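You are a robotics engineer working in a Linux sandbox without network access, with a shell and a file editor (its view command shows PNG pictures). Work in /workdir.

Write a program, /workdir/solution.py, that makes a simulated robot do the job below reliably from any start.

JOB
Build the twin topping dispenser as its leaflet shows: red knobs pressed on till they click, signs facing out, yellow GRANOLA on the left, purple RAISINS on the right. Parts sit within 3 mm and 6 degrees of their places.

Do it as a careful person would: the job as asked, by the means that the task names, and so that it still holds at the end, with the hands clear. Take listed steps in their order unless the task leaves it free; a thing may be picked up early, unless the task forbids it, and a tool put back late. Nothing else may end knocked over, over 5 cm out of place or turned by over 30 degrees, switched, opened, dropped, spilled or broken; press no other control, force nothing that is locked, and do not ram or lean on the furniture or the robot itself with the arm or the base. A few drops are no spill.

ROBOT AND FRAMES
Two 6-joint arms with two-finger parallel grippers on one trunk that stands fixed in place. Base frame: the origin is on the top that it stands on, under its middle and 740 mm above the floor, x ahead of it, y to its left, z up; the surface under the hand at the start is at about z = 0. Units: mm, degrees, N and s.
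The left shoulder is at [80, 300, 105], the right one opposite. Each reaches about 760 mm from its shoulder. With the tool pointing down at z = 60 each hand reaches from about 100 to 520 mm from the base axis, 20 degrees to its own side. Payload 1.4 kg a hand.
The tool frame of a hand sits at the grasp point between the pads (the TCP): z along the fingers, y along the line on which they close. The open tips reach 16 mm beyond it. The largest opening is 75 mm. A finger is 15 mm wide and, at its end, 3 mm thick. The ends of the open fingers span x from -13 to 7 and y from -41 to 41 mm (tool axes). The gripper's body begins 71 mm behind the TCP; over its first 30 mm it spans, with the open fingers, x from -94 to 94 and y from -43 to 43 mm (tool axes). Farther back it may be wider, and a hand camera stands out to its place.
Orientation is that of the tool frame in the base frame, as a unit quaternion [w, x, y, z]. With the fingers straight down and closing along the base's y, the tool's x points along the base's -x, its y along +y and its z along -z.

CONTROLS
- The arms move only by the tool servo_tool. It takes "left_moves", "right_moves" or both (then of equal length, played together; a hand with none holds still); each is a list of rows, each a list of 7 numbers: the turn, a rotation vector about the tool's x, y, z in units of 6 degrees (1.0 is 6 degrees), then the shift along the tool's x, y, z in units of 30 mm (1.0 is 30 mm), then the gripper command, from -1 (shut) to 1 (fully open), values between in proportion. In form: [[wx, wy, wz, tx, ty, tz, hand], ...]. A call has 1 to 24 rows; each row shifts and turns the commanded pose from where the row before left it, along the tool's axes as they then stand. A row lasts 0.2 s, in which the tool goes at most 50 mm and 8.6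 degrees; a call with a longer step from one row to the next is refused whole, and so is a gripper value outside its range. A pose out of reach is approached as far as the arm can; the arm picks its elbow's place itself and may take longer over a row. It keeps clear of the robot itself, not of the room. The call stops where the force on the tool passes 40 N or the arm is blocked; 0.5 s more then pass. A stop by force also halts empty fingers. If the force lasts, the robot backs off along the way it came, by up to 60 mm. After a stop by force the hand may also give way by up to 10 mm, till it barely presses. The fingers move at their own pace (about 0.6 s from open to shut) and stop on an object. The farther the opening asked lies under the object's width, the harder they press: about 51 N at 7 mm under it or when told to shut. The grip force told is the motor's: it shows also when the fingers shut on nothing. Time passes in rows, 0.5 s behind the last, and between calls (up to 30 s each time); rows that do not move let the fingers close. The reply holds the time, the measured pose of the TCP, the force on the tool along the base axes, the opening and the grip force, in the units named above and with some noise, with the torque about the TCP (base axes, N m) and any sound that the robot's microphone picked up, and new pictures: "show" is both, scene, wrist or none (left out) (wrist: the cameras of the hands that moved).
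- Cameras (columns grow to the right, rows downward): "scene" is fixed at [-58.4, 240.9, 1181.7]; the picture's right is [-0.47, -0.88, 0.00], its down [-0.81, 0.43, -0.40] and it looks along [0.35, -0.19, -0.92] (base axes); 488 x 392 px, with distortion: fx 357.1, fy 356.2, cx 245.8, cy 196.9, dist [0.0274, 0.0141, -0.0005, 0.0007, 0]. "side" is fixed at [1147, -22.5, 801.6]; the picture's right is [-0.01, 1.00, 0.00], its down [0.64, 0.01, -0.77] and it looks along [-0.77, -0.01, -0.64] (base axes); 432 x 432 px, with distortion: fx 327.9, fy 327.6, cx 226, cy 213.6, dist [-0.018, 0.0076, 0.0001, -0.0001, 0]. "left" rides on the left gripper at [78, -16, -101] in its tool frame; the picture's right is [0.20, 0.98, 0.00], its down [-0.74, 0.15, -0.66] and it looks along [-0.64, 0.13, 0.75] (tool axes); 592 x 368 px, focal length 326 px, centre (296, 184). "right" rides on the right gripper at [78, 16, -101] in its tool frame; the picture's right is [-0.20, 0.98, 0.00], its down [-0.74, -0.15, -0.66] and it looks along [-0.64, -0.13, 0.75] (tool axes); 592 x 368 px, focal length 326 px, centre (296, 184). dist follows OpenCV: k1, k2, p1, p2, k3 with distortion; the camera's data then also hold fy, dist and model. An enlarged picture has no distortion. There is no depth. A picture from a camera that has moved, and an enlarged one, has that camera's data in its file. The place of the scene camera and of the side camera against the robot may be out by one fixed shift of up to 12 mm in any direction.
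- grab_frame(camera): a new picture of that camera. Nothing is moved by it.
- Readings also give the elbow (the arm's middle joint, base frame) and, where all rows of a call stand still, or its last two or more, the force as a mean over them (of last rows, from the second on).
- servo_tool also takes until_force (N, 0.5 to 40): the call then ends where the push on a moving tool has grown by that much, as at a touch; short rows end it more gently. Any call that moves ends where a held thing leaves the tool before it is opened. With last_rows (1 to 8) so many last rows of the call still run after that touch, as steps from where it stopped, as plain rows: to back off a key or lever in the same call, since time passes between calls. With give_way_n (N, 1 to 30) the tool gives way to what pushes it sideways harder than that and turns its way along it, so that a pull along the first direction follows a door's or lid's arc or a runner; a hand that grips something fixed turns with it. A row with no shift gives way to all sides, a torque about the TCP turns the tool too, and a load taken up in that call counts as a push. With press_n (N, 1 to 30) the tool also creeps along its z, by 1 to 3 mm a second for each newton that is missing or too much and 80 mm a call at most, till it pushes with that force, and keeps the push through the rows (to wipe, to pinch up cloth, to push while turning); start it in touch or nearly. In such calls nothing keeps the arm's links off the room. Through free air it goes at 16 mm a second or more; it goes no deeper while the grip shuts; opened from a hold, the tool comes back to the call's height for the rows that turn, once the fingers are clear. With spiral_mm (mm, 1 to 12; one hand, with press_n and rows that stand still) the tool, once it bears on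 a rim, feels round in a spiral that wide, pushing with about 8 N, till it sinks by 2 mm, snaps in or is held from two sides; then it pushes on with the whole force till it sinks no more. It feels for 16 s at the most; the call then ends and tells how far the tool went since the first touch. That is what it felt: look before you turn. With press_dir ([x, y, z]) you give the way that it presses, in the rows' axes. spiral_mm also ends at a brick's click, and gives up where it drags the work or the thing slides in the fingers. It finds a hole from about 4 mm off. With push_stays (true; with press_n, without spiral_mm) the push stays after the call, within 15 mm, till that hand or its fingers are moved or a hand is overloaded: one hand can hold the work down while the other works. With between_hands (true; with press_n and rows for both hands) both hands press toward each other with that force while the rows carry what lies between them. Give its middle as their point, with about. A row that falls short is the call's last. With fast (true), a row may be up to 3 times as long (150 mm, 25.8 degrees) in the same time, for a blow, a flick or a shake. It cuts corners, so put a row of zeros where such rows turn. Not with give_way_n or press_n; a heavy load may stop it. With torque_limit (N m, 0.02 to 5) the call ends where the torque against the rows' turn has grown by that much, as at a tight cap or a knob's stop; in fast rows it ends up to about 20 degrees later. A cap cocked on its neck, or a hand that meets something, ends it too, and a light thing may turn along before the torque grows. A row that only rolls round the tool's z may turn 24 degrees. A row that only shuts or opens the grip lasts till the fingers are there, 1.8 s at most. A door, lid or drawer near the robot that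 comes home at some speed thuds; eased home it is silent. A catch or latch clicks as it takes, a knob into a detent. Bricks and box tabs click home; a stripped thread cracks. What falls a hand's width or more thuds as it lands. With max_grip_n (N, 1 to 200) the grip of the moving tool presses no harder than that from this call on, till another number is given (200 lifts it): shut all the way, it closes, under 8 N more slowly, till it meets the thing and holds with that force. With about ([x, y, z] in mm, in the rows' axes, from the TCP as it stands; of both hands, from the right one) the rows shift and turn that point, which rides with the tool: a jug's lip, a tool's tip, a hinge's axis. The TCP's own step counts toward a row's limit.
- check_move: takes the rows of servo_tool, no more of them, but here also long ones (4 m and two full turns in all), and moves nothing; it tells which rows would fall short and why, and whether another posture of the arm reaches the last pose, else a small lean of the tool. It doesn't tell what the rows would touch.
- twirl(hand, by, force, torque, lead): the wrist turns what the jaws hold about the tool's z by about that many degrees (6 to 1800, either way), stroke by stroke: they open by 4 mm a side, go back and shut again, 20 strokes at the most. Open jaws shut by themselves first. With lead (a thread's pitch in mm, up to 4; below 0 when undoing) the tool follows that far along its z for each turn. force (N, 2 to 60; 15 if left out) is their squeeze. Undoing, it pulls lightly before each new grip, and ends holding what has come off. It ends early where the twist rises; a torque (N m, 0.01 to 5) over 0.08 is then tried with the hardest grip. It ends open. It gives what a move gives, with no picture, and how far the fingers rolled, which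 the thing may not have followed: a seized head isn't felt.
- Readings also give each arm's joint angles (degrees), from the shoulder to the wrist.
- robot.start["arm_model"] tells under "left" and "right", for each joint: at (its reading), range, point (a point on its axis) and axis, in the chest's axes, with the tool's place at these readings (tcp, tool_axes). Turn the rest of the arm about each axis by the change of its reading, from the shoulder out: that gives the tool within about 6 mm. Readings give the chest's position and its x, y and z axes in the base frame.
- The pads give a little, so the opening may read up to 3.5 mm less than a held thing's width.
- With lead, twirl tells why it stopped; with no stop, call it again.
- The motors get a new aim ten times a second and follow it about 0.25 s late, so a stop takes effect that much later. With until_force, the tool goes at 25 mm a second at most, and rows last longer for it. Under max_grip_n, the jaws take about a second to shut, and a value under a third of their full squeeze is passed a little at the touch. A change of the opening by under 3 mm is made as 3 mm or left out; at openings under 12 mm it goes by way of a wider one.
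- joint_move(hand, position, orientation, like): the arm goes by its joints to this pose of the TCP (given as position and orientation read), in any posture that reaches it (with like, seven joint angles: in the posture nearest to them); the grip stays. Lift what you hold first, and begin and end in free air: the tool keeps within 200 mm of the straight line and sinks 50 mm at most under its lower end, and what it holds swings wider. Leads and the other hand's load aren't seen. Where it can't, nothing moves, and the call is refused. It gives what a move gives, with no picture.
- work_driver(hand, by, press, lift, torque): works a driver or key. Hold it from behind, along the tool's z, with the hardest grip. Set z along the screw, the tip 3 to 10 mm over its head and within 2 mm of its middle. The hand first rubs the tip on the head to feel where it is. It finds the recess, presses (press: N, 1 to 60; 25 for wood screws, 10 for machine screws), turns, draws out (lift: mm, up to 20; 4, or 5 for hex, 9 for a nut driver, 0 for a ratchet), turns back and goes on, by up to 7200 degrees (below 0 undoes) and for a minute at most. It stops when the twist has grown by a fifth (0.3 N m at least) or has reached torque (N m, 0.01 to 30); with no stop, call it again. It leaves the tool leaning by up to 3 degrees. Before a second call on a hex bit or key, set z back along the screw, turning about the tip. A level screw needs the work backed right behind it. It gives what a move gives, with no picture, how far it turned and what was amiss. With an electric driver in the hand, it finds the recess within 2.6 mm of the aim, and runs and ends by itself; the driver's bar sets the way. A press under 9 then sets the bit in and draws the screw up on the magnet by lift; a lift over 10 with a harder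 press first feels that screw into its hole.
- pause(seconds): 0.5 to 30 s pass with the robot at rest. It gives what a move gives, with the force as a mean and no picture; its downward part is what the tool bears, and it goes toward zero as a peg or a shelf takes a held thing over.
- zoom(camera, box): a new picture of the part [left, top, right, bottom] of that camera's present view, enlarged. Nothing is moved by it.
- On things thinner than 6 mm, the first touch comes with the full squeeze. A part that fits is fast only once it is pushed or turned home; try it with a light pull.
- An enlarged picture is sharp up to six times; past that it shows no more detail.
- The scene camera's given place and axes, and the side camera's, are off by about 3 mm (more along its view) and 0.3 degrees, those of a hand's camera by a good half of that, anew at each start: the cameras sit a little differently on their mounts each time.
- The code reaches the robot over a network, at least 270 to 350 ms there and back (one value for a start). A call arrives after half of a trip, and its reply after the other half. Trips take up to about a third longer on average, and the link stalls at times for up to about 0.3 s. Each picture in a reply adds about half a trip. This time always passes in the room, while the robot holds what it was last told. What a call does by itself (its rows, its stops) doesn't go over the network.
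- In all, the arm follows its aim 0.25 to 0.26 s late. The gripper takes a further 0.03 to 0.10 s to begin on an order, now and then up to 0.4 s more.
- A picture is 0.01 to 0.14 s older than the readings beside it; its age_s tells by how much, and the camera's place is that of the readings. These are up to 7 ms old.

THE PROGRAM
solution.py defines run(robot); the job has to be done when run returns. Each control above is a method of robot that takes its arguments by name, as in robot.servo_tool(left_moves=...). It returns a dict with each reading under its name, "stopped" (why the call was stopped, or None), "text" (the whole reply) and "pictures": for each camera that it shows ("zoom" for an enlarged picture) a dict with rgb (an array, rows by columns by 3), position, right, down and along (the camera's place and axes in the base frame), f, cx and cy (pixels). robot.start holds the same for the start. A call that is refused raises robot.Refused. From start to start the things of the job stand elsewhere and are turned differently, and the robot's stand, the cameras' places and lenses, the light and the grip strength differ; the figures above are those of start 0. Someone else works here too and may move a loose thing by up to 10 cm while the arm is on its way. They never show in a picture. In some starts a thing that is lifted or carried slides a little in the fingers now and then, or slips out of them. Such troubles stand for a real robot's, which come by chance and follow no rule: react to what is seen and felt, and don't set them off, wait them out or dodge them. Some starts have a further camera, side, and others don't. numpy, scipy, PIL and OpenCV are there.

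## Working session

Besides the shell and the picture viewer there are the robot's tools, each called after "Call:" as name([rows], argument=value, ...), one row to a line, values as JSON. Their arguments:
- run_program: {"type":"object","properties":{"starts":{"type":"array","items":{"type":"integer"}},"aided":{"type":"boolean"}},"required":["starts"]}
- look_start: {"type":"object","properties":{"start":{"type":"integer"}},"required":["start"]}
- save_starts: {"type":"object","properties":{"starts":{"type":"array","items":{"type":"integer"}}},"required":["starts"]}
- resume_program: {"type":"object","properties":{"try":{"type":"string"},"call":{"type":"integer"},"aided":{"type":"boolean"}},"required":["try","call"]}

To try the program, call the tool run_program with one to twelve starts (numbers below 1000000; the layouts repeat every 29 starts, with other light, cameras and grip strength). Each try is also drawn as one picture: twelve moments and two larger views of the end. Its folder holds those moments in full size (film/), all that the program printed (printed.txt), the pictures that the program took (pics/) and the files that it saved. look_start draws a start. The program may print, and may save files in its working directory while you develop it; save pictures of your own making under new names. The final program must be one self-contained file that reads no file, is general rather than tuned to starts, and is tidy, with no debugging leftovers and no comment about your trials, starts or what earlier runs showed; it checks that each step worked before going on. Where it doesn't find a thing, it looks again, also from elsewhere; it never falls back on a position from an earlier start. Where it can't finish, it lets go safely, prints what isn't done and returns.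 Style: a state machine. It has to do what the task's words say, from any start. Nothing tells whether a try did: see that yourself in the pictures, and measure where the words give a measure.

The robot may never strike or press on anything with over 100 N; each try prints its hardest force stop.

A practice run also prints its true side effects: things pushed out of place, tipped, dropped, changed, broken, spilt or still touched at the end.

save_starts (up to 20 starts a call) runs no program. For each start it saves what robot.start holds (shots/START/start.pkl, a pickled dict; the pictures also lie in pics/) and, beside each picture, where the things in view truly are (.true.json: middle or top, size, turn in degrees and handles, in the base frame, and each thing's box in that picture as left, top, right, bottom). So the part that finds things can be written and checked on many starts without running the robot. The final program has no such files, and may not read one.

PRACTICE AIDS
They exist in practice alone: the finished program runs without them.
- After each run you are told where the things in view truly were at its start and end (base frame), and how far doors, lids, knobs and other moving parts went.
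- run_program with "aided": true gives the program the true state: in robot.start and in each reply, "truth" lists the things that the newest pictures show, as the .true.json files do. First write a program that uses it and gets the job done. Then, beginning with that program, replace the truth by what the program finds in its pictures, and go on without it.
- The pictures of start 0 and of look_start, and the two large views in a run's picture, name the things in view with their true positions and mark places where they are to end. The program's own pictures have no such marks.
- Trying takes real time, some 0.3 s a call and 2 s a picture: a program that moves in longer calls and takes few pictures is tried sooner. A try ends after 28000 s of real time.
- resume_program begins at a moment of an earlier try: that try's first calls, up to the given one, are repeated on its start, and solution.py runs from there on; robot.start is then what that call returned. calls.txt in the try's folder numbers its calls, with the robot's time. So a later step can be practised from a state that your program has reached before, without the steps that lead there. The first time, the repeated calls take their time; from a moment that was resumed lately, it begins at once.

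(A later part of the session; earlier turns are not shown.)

View /workdir/v/knob.png

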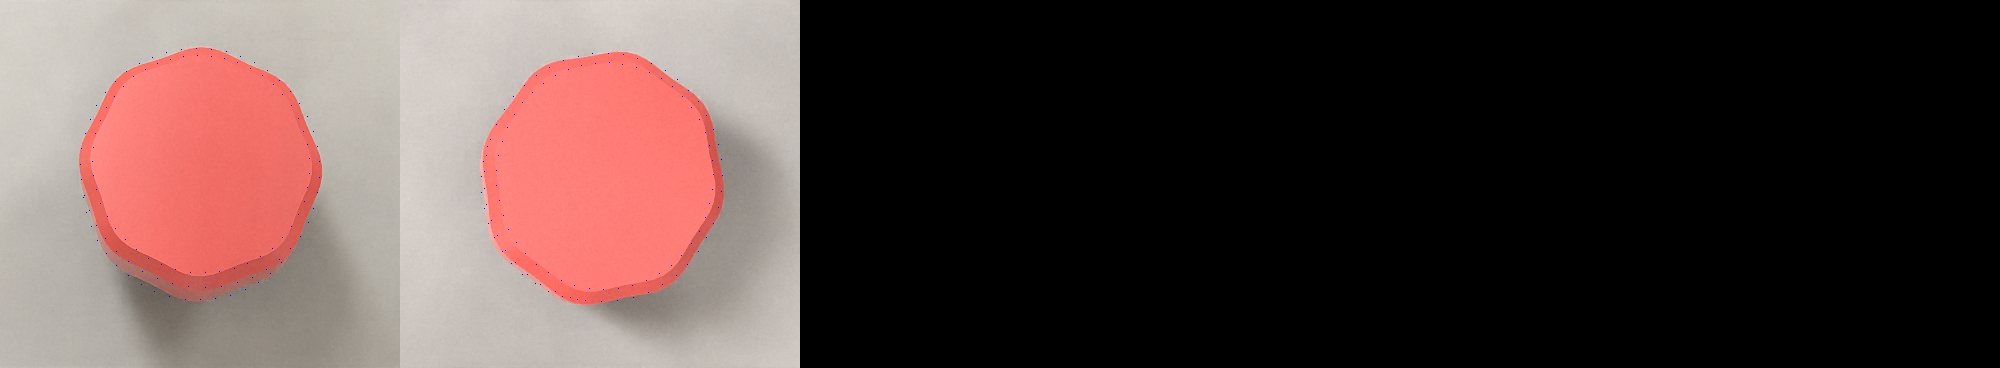

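View /workdir/v/hopper.png

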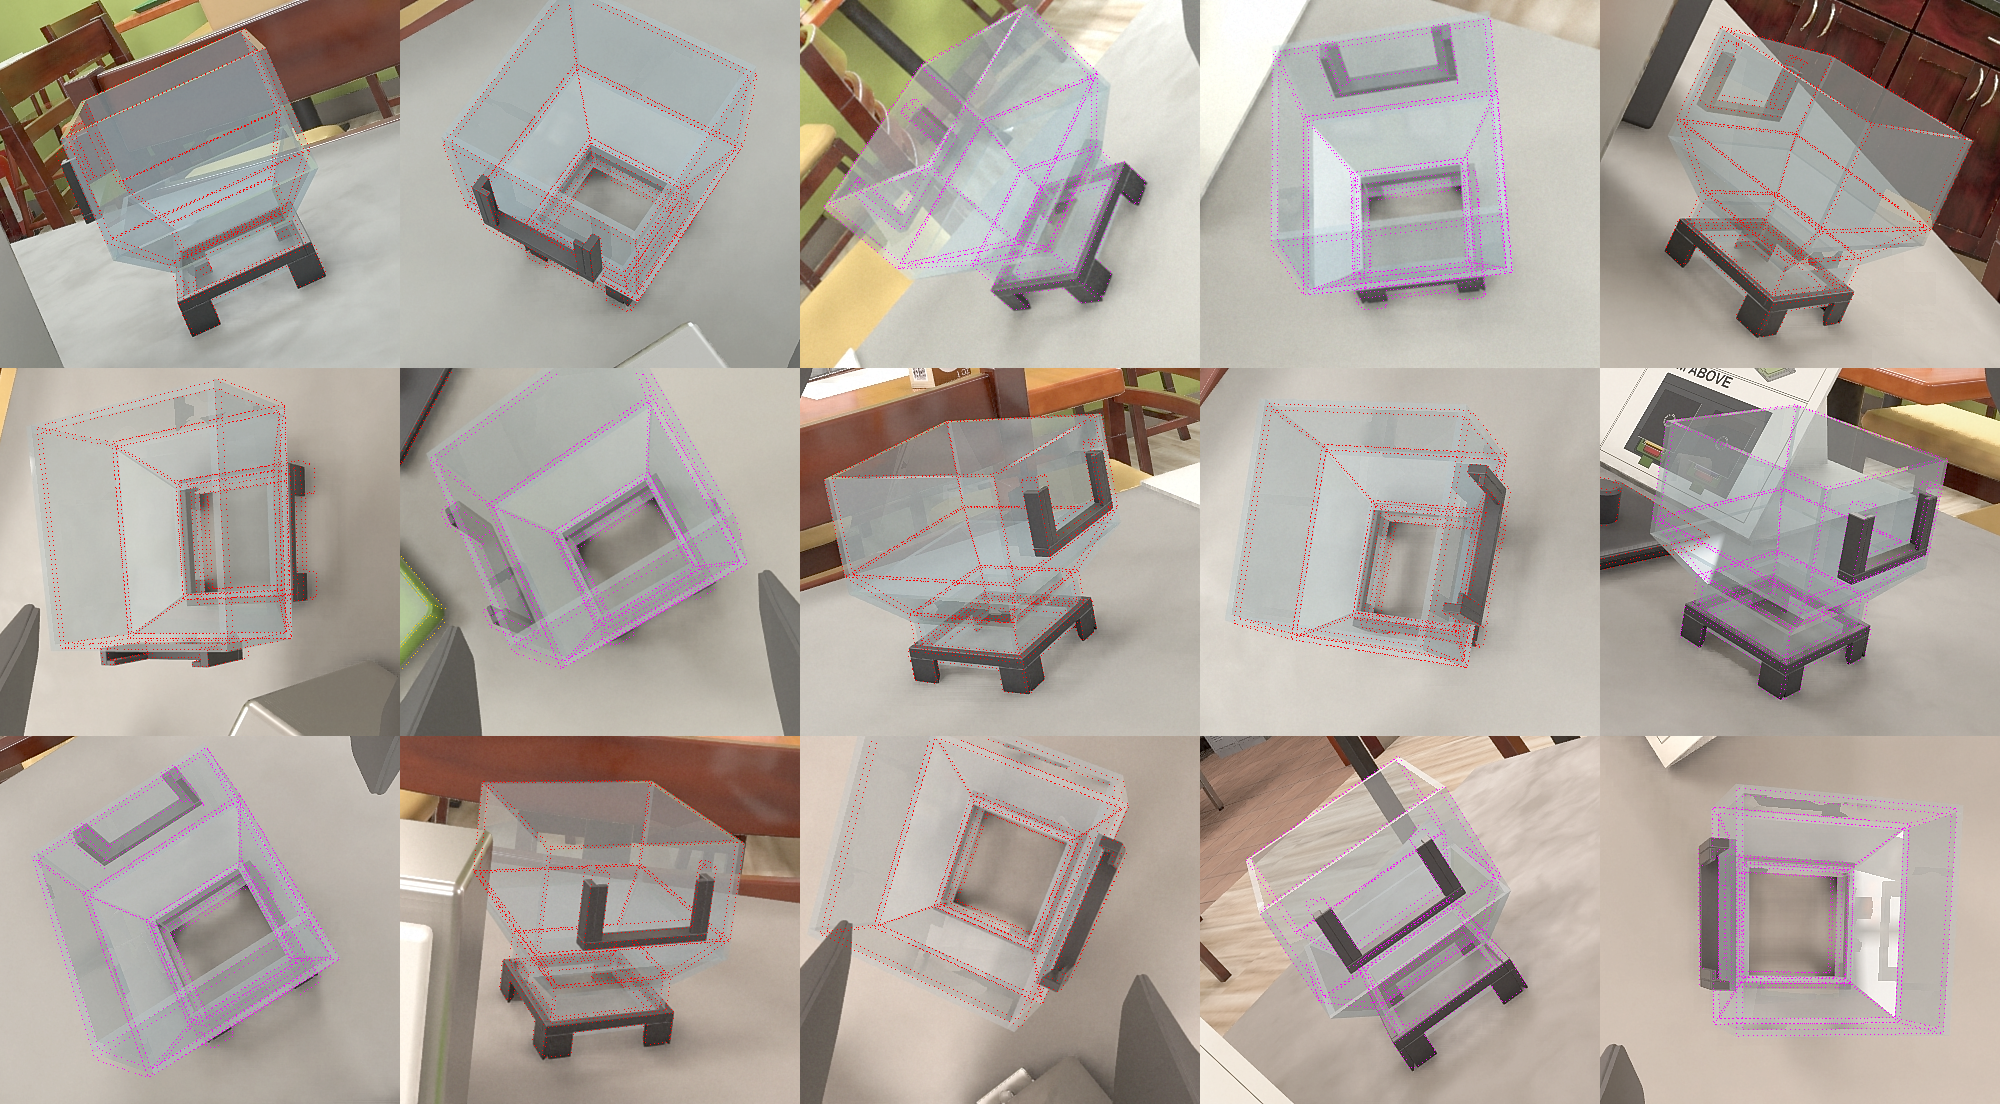

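```bash
cd /workdir; cat src/a_base.py src/b_shape.py
```

```text
"""Builds the twin topping dispenser with a two-armed robot. Units: mm, degrees, N."""
import itertools

import cv2
import numpy as np
from scipy.spatial import ConvexHull

cv2.setNumThreads(1)

# ---------------------------------------------------------------- poses

X, Y, Z = np.eye(3)
SIDE = {"left": 1, "right": -1}
OTHER = {"left": "right", "right": "left"}


def unit(v):
    v = np.asarray(v, float)
    return v / np.maximum(np.linalg.norm(v, axis=-1, keepdims=True), 1e-12)


def norm(v):
    return float(np.linalg.norm(v))


def cross(a, b):
    return a[..., [1, 2, 0]] * b[..., [2, 0, 1]] - a[..., [2, 0, 1]] * b[..., [1, 2, 0]]


def wrap(deg, period=360.0):
    return (deg + period / 2) % period - period / 2


def shift(x, y=None, z=None):
    T = np.eye(4)
    T[:3, 3] = x if y is None else (x, y, z)
    return T


def turn(axis, deg=None):
    """A turn by deg about axis, or by a rotation vector in degrees."""
    w = np.asarray(axis, float) if deg is None else unit(axis) * deg
    T = np.eye(4)
    T[:3, :3] = cv2.Rodrigues(np.radians(w))[0]
    return T


def inv(T):
    U = np.eye(4)
    U[:3, :3] = T[:3, :3].T
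    U[:3, 3] = -U[:3, :3] @ T[:3, 3]
    return U


def apply(T, points):
    return np.asarray(points, float) @ T[:3, :3].T + T[:3, 3]


def rotvec(T):
    return np.degrees(cv2.Rodrigues(np.ascontiguousarray(T[:3, :3]))[0].ravel())


def twist(T):
    """The six numbers of a pose: rotation vector, then shift."""
    return np.concatenate([rotvec(T), T[:3, 3]])


def untwist(d):
    T = turn(d[:3])
    T[:3, 3] = d[3:]
    return T


def flat(x, y, yaw, z=0.0):
    return shift(x, y, z) @ turn(Z, yaw)


def yaw_of(T):
    return float(np.degrees(np.arctan2(T[1, 0], T[0, 0])))


def apart(A, B):
    """Distance and angle between two poses."""
    return norm(A[:3, 3] - B[:3, 3]), norm(rotvec(inv(A) @ B))


def blend(A, B, s):
    T = A @ turn(rotvec(inv(A) @ B) * s)
    T[:3, 3] = A[:3, 3] + s * (B[:3, 3] - A[:3, 3])
    return T


def axes_pose(point, x, y, z):
    U, _, Vt = np.linalg.svd(np.column_stack([x, y, z]))
    T = shift(point)
    T[:3, :3] = U @ Vt
    return T


def quaternion_pose(point, q):
    w, v = q[0], np.array(q[1:])
    return shift(point) @ turn(v, 2 * np.degrees(np.arctan2(norm(v), w)))


# ---------------------------------------------------------------- shapes

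EDGE_STEP = 2.0


def box_corners(x, y, z):
    return np.array(list(itertools.product(x, y, z)), float)


def prism(outline, axis, span):
    """Corners of an outline in the two other axes, drawn out along one axis."""
    return np.array([np.insert(np.array(p, float), axis, s) for p in outline for s in span])


class Shape:
    """A rigid thing made of convex pieces; it knows its edges and what it hides."""

    def __init__(self):
        self.corners, self.lines, self.pieces, self.boxes = [], [], [], []

    def piece(self, corners, at=None, clear=False, edges=True, opaque=True):
        corners = corners if at is None else apply(at, corners)
        hull = ConvexHull(corners)
        planes = hull.equations
        self.pieces.append((np.unique(planes.round(5), axis=0), opaque and not clear, corners))
        first = len(self.corners)
        self.corners.extend(corners)
        for face, others in enumerate(hull.neighbors if edges else []):
            for k, other in enumerate(others):
                n1, n2 = planes[face, :3], planes[other, :3]
                if face < other and n1 @ n2 < 0.9999:
                    i, j = np.delete(hull.simplices[face], k) + first
                    self.lines.append((i, j, n1, n2, n1 @ n2 > 0.94, clear, True))

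    def box(self, x, y, z, **how):
        self.piece(box_corners(x, y, z), **how)

    def lathe(self, profile, at=None, sides=24):
        """Edges of a body of revolution; the profile (r, z) runs with the material on its left."""
        at = np.eye(4) if at is None else at
        profile = np.array(profile, float)
        angles = np.arange(sides) * 2 * np.pi / sides
        first = len(self.corners)
        for r, z in profile:
            self.corners.extend(apply(at, np.c_[r * np.cos(angles), r * np.sin(angles), np.full(sides, z)]))
        run = unit(np.diff(profile, axis=0))

        def normal(band, k):
            a = (k + 0.5) * 2 * np.pi / sides
            return at[:3, :3] @ (run[band, 1] * np.cos(a), run[band, 1] * np.sin(a), -run[band, 0])

        for band, k in itertools.product(range(len(run)), range(sides)):
            i = first + band * sides + k
            if band:
                j = first + band * sides + (k + 1) % sides
                self.lines.append((i, j, normal(band - 1, k), normal(band, k), False, False, False))
            if run[band, 1] > 0.2:
                self.lines.append((i, i + sides, normal(band, k - 1), normal(band, k), True, False, False))

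    def rod(self, radius, span, at=None, sides=12):
        """The hiding body of a round piece whose edges come from lathe."""
        angles = np.arange(sides) * 2 * np.pi / sides
        self.piece(prism(radius * np.c_[np.cos(angles), np.sin(angles)], 2, span), at, edges=False)

    def finish(self):
        """Sample the edges and drop those that are seams or lie inside."""
        V = np.array(self.corners)
        i, j, n1, n2, smooth, clear, hulled = (np.array(c) for c in zip(*self.lines))
        length = np.linalg.norm(V[i] - V[j], axis=1)
        count = np.where(length < 1.2, 0, np.maximum(1, length // EDGE_STEP)).astype(int)
        line = np.repeat(np.arange(len(i)), count)
        along = (np.concatenate([np.arange(c) for c in count]) + 0.5) / count[line]
        points = V[i[line]] + along[:, None] * (V[j] - V[i])[line]
        run, out = unit(V[j] - V[i])[line], unit(n1 + n2)[line]
        angles = np.radians(np.arange(3, 360, 10))[:, None, None]
        ring = points + 0.12 * (np.cos(angles) * out + np.sin(angles) * cross(run, out))
        filled = np.zeros(ring.shape[:2], bool)
        for planes, _, corners in self.pieces:
            near = np.all((points > corners.min(0) - 0.2) & (points < corners.max(0) + 0.2), axis=1)
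            filled[:, near] |= (ring[:, near] @ planes[:, :3].T + planes[:, 3]).max(-1) < 1e-4
        share = filled.mean(0)
        keep = ~hulled[line] | (np.abs(share - 0.5) > 0.04) & (share < 0.9) | smooth[line] & (share < 0.55)
        hollow = hulled[line] & (share > 0.55)
        free = -(filled * 1.0 - 0.5)[:, :, None] * (ring - points)
        out = np.where(hollow[:, None], unit(free.sum(0)), out)
        self.points, self.run, self.out = points[keep], run[keep], out[keep]
        self.line, self.along, self.length = line[keep], along[keep], length[line][keep]
        self.n1, self.n2, self.hollow = n1[self.line], n2[self.line], hollow[keep]
        self.smooth, self.clear = smooth[self.line], clear[self.line]
        self.rank = (np.arange(len(self.line)) * 0.618034) % 1
        self.lower, self.upper = V.min(0), V.max(0)
        self.middle, self.radius = (self.lower + self.upper) / 2, norm(self.upper - self.lower) / 2
        opaque = [p for p in self.pieces if p[1]]
        self.hiders = [p[0].astype(np.float32) for p in opaque]
        self.hider_middles = np.array([(p[2].max(0) + p[2].min(0)) / 2 for p in opaque])
        self.hider_radii = np.array([norm(np.ptp(p[2], axis=0)) / 2 for p in opaque])
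        return self

    def hides(self, eye, points):
        """Which of the points lie behind this shape as seen from the eye, all in its own frame."""
        hidden = np.zeros(len(points), bool)
        rays = (points - eye).astype(np.float32)
        reach = np.linalg.norm(rays, axis=1)
        offset = self.hider_middles - eye
        ahead = offset @ (rays / reach[:, None]).T
        radii = self.hider_radii[:, None]
        close = ((offset ** 2).sum(1)[:, None] - ahead ** 2 < radii ** 2) & (ahead - radii < reach)
        for k in np.flatnonzero(close.any(1)):
            which = np.flatnonzero(close[k] & ~hidden)
            planes = self.hiders[k]
            rate = planes[:, :3] @ rays[which].T
            rate[np.abs(rate) < 1e-6] = 1e-6
            meet = -(planes[:, :3] @ eye + planes[:, 3]).astype(np.float32)[:, None] / rate
            enter = np.where(rate < 0, meet, 0).max(0, initial=0)
            hidden[which] = enter < np.where(rate > 0, meet, 1).min(0, initial=1)
        return hidden
```

```bash
cd /workdir; cat src/d_vision.py src/e_arm.py
```

```text
# ---------------------------------------------------------------- fitting shapes to pictures


class Node:
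    """A frame whose pose in its parent is known to within a spread, and may be refined."""

    def __init__(self, local, parent=None, spread=None, shape=None, measured=True):
        self.local, self.prior, self.parent = local.copy(), local.copy(), parent
        self.shape, self.measured = shape, measured and shape is not None
        self.information = None
        if spread is not None:
            spread = np.asarray(spread, float)
            self.information = np.linalg.inv(spread) if spread.ndim == 2 else np.diag(spread ** -2)

    @property
    def pose(self):
        return self.local if self.parent is None else self.parent.pose @ self.local

    @pose.setter
    def pose(self, T):
        self.local = T.copy() if self.parent is None else inv(self.parent.pose) @ T

    def chain(self):
        own = [] if self.information is None else [self]
        return own if self.parent is None else self.parent.chain() + own

    def error(self):
        return twist(inv(self.prior) @ self.local)


class View:
    """A picture with the node of the camera that took it."""

    def __init__(self, picture, camera=None):
        self.f, self.centre = picture["f"], np.array([picture["cx"], picture["cy"]]) - 0.5
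        self.rgb = np.ascontiguousarray(picture["rgb"])
        if "dist" in picture:
            K = np.array([[self.f, 0, self.centre[0]], [0, picture["fy"], self.centre[1]], [0, 0, 1]])
            ideal = K.copy()
            ideal[1, 1] = self.f
            self.rgb = cv2.undistort(self.rgb, K, np.array(picture["dist"], float), None, ideal)
        self.size = np.array(self.rgb.shape[1::-1])
        self.camera = camera or Node(camera_pose(picture))
        self.cache = {}

    def project(self, points):
        c = apply(inv(self.camera.pose), points)
        return self.centre + self.f * c[..., :2] / np.maximum(c[..., 2:], 1.0), c[..., 2]

    def inside(self, pixels, border=3):
        return np.all((pixels > border) & (pixels < self.size - 1 - border), axis=-1)

    def on_plane(self, pixels, height):
        T = self.camera.pose
        pixels = np.asarray(pixels, float)
        rays = np.concatenate([(pixels - self.centre) / self.f, np.ones_like(pixels[..., :1])], -1) @ T[:3, :3].T
        return T[:3, 3] + rays * (height - T[2, 3]) / rays[..., 2:]

    def levels(self):
        """The picture in units in which equal contrasts are about equally large."""
        if "levels" not in self.cache:
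            image = self.rgb.astype(np.float32)
            self.cache["levels"] = cv2.GaussianBlur(100 * np.log(image + 40), (0, 0), 0.6)
        return self.cache["levels"]

    def orientation_maps(self, blur):
        """For eight edge directions, how clearly such an edge lies at each pixel."""
        if blur not in self.cache:
            image = cv2.GaussianBlur(self.levels(), (0, 0), 0.9)
            gx, gy = cv2.Sobel(image, -1, 1, 0, scale=0.125), cv2.Sobel(image, -1, 0, 1, scale=0.125)
            a, b = (gx * gx - gy * gy).mean(2), 2 * (gx * gy).mean(2)
            strength = np.hypot(a, b)
            noise = max(float(np.median(strength[::4, ::4])), 0.01)
            level = strength / (strength + 14 * noise + 0.5 * cv2.blur(strength, (7, 7)))
            a, b = a / (strength + 1e-6), b / (strength + 1e-6)
            maps = []
            for k in range(8):
                agree = np.maximum(a * np.float32(np.cos(k * np.pi / 4)) + b * np.float32(np.sin(k * np.pi / 4)), 0)
                m = cv2.dilate(level * agree * agree, np.ones((blur, blur), np.uint8))
                m = cv2.GaussianBlur(m, (0, 0), 0.5 * blur)
                maps.append(m - 0.6 * cv2.blur(m, (10 * blur + 1, 10 * blur + 1)))
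            self.cache[blur] = np.array(maps)
        return self.cache[blur]


def camera_pose(picture):
    return axes_pose(picture["position"], picture["right"], picture["down"], picture["along"])


def visible(view, node, others, gap=7.0, border=3):
    """Indices of the node's edge points that the view shows, about gap pixels apart."""
    shape, T = node.shape, node.pose
    eye = apply(inv(T), view.camera.pose[:3, 3])
    rays = shape.points - eye
    distance = np.linalg.norm(rays, axis=1)
    rays = rays / distance[:, None]
    face1, face2 = (rays * shape.n1).sum(1), (rays * shape.n2).sum(1)
    scale = np.linalg.norm(cross(rays, shape.run), axis=1) * view.f / distance
    keep = np.where(shape.smooth, face1 * face2 < 0, (np.minimum(face1, face2) < 0) | shape.clear | shape.hollow)
    keep &= (shape.rank < EDGE_STEP * scale / gap) & (scale > 0.35 * view.f / distance)
    index = np.flatnonzero(keep)
    points = apply(T, shape.points[index] + 0.3 * shape.out[index])
    pixels, depth = view.project(points)
    keep = view.inside(pixels, border) & (depth > 15)
    index, points = index[keep], points[keep]
    for other in [node] + [o for o in others if o is not node and o.shape is not None]:
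        if len(index):
            U = inv(other.pose)
            keep = ~other.shape.hides(apply(U, view.camera.pose[:3, 3]), apply(U, points))
            index, points = index[keep], points[keep]
    return index


def edge_geometry(view, node, index):
    """World points, their pixels, the edges' normals in the picture and the pixels' rate per mm."""
    T, C = node.pose, view.camera.pose
    points = apply(T, node.shape.points[index])
    c = (points - C[:3, 3]) @ C[:3, :3]
    c[:, 2] = np.maximum(c[:, 2], 1.0)
    ray = c[:, :2] / c[:, 2:]
    run = node.shape.run[index] @ T[:3, :3].T @ C[:3, :3]
    tangent = unit(run[:, :2] - ray * run[:, 2:])
    normal = np.c_[-tangent[:, 1], tangent[:, 0]]
    rate = np.c_[normal, -(normal * ray).sum(1)] * (view.f / c[:, 2:])
    return points, view.centre + view.f * ray, normal, rate @ C[:3, :3].T


def edge_peaks(view, pixels, normal, reach):
    """The three clearest edges across each model edge: their offsets and how sure they are."""
    steps = np.arange(-reach - 2, reach + 3, dtype=np.float32)
    taps = np.array([-3, -1.5, 0, 1.5, 3], np.float32)
    n = normal.astype(np.float32)[:, None, None, :]
    grid = pixels.astype(np.float32)[:, None, None, :] + n * steps[:, None, None] \
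        + n[..., ::-1] * np.float32([1, -1]) * taps[:, None]
    image = cv2.remap(view.levels(), grid.reshape(len(pixels), -1, 2), None, cv2.INTER_LINEAR,
                      borderMode=cv2.BORDER_REPLICATE)
    profile = image.reshape(len(pixels), len(steps), len(taps), 3).mean(2)
    slope = np.sqrt(((profile[:, 2:] - profile[:, :-2]) ** 2).mean(2)) / 2
    before, here, after = slope[:, :-2], slope[:, 1:-1], slope[:, 2:]
    height = np.where((here > before) & (here >= after), here, 0)
    best = np.argsort(-height, axis=1)[:, :3]
    before, here, after, height = (np.take_along_axis(a, best, 1) for a in (before, here, after, height))
    offset = steps[2:-2][best] + np.clip(0.5 * (after - before) / np.maximum(2 * here - before - after, 1e-6), -1, 1)
    noise = max(float(np.percentile(slope, 35)), 0.15)
    sure = height ** 2 / (height ** 2 + (3.5 * noise) ** 2 + (0.3 * height[:, :1]) ** 2)
    return offset, sure ** 2


def edge_jacobian(view, node, points, rate, free):
    J = np.zeros((len(points), 6 * len(free)))
    for sign, chain in ((1, node.chain()), (-1, view.camera.chain())):
        for link in chain:
            T, k = link.pose, 6 * free.index(link)
            J[:, k:k + 3] += sign * np.radians(cross(points - T[:3, 3], rate)) @ T[:3, :3]
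            J[:, k + 3:k + 6] += sign * rate @ T[:3, :3]
    return J


def fit(views, nodes, reaches=(8, 4, 3), gap=7.0):
    """Refine all free nodes so that the shapes' edges meet the pictures' edges.

    Sets support (the share of its edge points that were met), seen (their number)
    and covariance on the nodes."""
    free = []
    for link in [l for n in nodes for l in n.chain()] + [l for v in views for l in v.camera.chain()]:
        if link not in free:
            free.append(link)
    prior = np.zeros((6 * len(free),) * 2)
    for k, link in enumerate(free):
        prior[6 * k:6 * k + 6, 6 * k:6 * k + 6] = link.information
    pairs, hessian = [], prior
    for stage, reach in enumerate(reaches):
        if stage == 0 or reaches[stage - 1] > 4:
            pairs = [(v, n, visible(v, n, nodes, gap)) for v in views for n in nodes if n.measured]
            pairs = [p for p in pairs if len(p[2]) > 2]
        if not pairs:
            break
        parts = []
        for view, node, index in pairs:
            points, pixels, normal, rate = edge_geometry(view, node, index)
            slack = np.hypot(0.45, 0.12 * np.linalg.norm(rate, axis=1))
            crowd = np.full(len(index), 1 / (1 + len(index) / 60))
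            parts.append((edge_jacobian(view, node, points, rate, free), *edge_peaks(view, pixels, normal, reach),
                          slack, crowd))
        J, offset, sure, slack, crowd = (np.concatenate(c) for c in zip(*parts))
        error = np.concatenate([link.error() for link in free])
        step = np.zeros(len(error))
        for width in np.geomspace(0.5 * reach, 0.12 * reach, 6):
            spread = np.hypot(width, slack)
            miss = offset - (J @ step)[:, None]
            like = sure * np.exp(-0.5 * (miss / spread[:, None]) ** 2)
            share = like / (0.12 + like.sum(1, keepdims=True))
            weight = share.sum(1) * crowd / spread ** 2
            aim = (share * offset).sum(1) / np.maximum(share.sum(1), 1e-9)
            hessian = prior + J.T @ (J * weight[:, None])
            step = np.linalg.solve(hessian, J.T @ (weight * aim) - prior @ error)
        for k, link in enumerate(free):
            link.local = link.local @ untwist(step[6 * k:6 * k + 6])
        met = like.max(1)
    for node in nodes:
        node.support, node.seen = 0.0, 0
    first = 0
    for _, node, index in pairs:
        node.support += met[first:first + len(index)].sum()
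        node.seen += len(index)
        first += len(index)
    for node in nodes:
        node.support /= max(node.seen, 1)
    covariance = np.linalg.inv(hessian)
    for k, link in enumerate(free):
        link.covariance = covariance[6 * k:6 * k + 6, 6 * k:6 * k + 6]


def edge_template(view, nodes, others, gap):
    """Pixels and direction bins of the nodes' visible edges."""
    parts = [edge_geometry(view, n, visible(view, n, others, gap, border=-30))[1:3] for n in nodes]
    pixels, normal = (np.concatenate(c) for c in zip(*parts))
    return pixels, np.round(np.arctan2(normal[:, 1], normal[:, 0]) * 8 / np.pi).astype(int) % 8


def slide(view, pixels, bins, reach, blur):
    """Mean edge clearness of a template for each shift within reach: scores and their shifts."""
    maps = view.orientation_maps(blur)
    stride = max(1, blur - 1)
    n = int(reach // stride)
    total = np.zeros((2 * n + 1, 2 * n + 1), np.float32)
    key = ("padded", blur)
    border = n * stride + 32
    if key not in view.cache or view.cache[key][0] < border:
        view.cache[key] = border, np.pad(maps, ((0, 0), (border, border), (border, border)))
    border, padded = view.cache[key]
    first = np.clip(np.round(pixels).astype(int), -31, view.size + 30) + border - n * stride
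    span = 2 * n * stride + 1
    for (u, v), b in zip(first.tolist(), bins.tolist()):
        total += padded[b, v:v + span:stride, u:u + span:stride]
    return total / max(len(bins), 1), np.arange(-n, n + 1) * stride


# ---------------------------------------------------------------- the arms' kinematics

LOW = np.array([-148.0, -88.0, 2.0, -88.0, -88.0, -118.0])
HIGH = np.array([148.0, 118.0, 175.0, 88.0, 88.0, 118.0])
LINKS = np.array([[0, 0, 0], [20, 0, 0], [0, 0, 264], [245, 0, 60], [74, 0, 0], [0, 0, 0]], float)
JOINT_AXES = (2, 1, 1, 1, 2, 0)
TOOL = shift(166.3, 0, -44) @ turn(Y, 90)


def shoulder(hand):
    return np.array([60.0, 300.0 * SIDE[hand], 105.0])


def joints_of(reading, hand):
    a, s = reading[hand + "_joint angles"], SIDE[hand]
    return np.array([-s * a[0], a[1], a[3], a[4], s * (a[5] - 90), -s * a[6]])


def tool_of(reading, hand):
    return quaternion_pose(reading[hand + "_position"], reading[hand + "_orientation"])


def frames(hand, q):
    """Poses of the six links and the tool, for joint angles of any leading shape."""
    a = np.radians(np.asarray(q, float) - (0, 0, 90, 0, 0, 0))
    step = np.zeros(a.shape + (4, 4))
    step[..., :3, 3], step[..., 3, 3] = LINKS, 1
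    step[..., 0, :3, 3] = shoulder(hand)
    for k, axis in enumerate(JOINT_AXES):
        i, j = (axis + 1) % 3, (axis + 2) % 3
        step[..., k, axis, axis] = 1
        step[..., k, i, i] = step[..., k, j, j] = np.cos(a[..., k])
        step[..., k, j, i], step[..., k, i, j] = np.sin(a[..., k]), -np.sin(a[..., k])
    chain = [step[..., 0, :, :]]
    for k in range(1, 6):
        chain.append(chain[-1] @ step[..., k, :, :])
    return np.stack(chain + [chain[-1] @ TOOL], -3)


def forward(hand, q):
    return frames(hand, q)[..., 6, :, :]


def inverse(hand, T):
    """Joint angles for tool poses of any leading shape; NaN where the arm is too short."""
    x, y, z = T[..., :3, 0], T[..., :3, 1], T[..., :3, 2]
    wrist = T[..., :3, 3] - TOOL[0, 3] * z + TOOL[2, 3] * x - shoulder(hand)
    heading = np.arctan2(wrist[..., 1], wrist[..., 0])
    c, s = np.cos(heading), np.sin(heading)
    swing = np.arcsin(np.clip(c * z[..., 1] - s * z[..., 0], -1, 1))
    pitch = np.arctan2(-z[..., 2], c * z[..., 0] + s * z[..., 1])
    pitch = np.where(pitch < -np.pi / 2, pitch + 2 * np.pi, pitch)
    up = np.stack([np.sin(pitch) * c, np.sin(pitch) * s, np.cos(pitch)], -1)
    roll = np.arctan2((y * up).sum(-1), -(x * up).sum(-1))
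    u = np.hypot(wrist[..., 0], wrist[..., 1]) - LINKS[1, 0] - LINKS[4, 0] * np.cos(pitch)
    v = wrist[..., 2] + LINKS[4, 0] * np.sin(pitch)
    upper, fore, span = LINKS[2, 2], norm(LINKS[3]), np.hypot(u, v)
    cosine = (upper ** 2 + span ** 2 - fore ** 2) / (2 * upper * span)
    lean = np.arctan2(u, v) - np.arccos(np.where(np.abs(cosine) <= 1, cosine, np.nan))
    slope = np.arctan2(upper * np.cos(lean) - v, u - upper * np.sin(lean)) + np.arctan2(LINKS[3, 2], LINKS[3, 0])
    return np.degrees(np.stack([heading, lean, slope - lean + np.pi / 2, pitch - slope, swing, roll], -1))


def leeway(q):
    """Degrees to the nearest joint limit; negative where the pose is out of reach."""
    return np.nan_to_num(np.minimum(q - LOW, HIGH - q).min(-1), nan=-99.0)


def jacobian(hand, q):
    """Turn (degrees) and shift (mm) of the tool along the base axes for a degree of each joint."""
    F = frames(hand, q)
    axes = np.array([F[k, :3, a] for k, a in enumerate(JOINT_AXES)])
    return np.vstack([axes.T, np.radians(cross(axes, F[6, :3, 3] - F[:6, :3, 3])).T])


def rows_to(start, poses, grip):
    rows = []
    for T in poses:
        d = twist(inv(start) @ T)
        rows.append([*(d[:3] / 6).tolist(), *(d[3:] / 30).tolist(), grip])
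        start = T
    return rows
```

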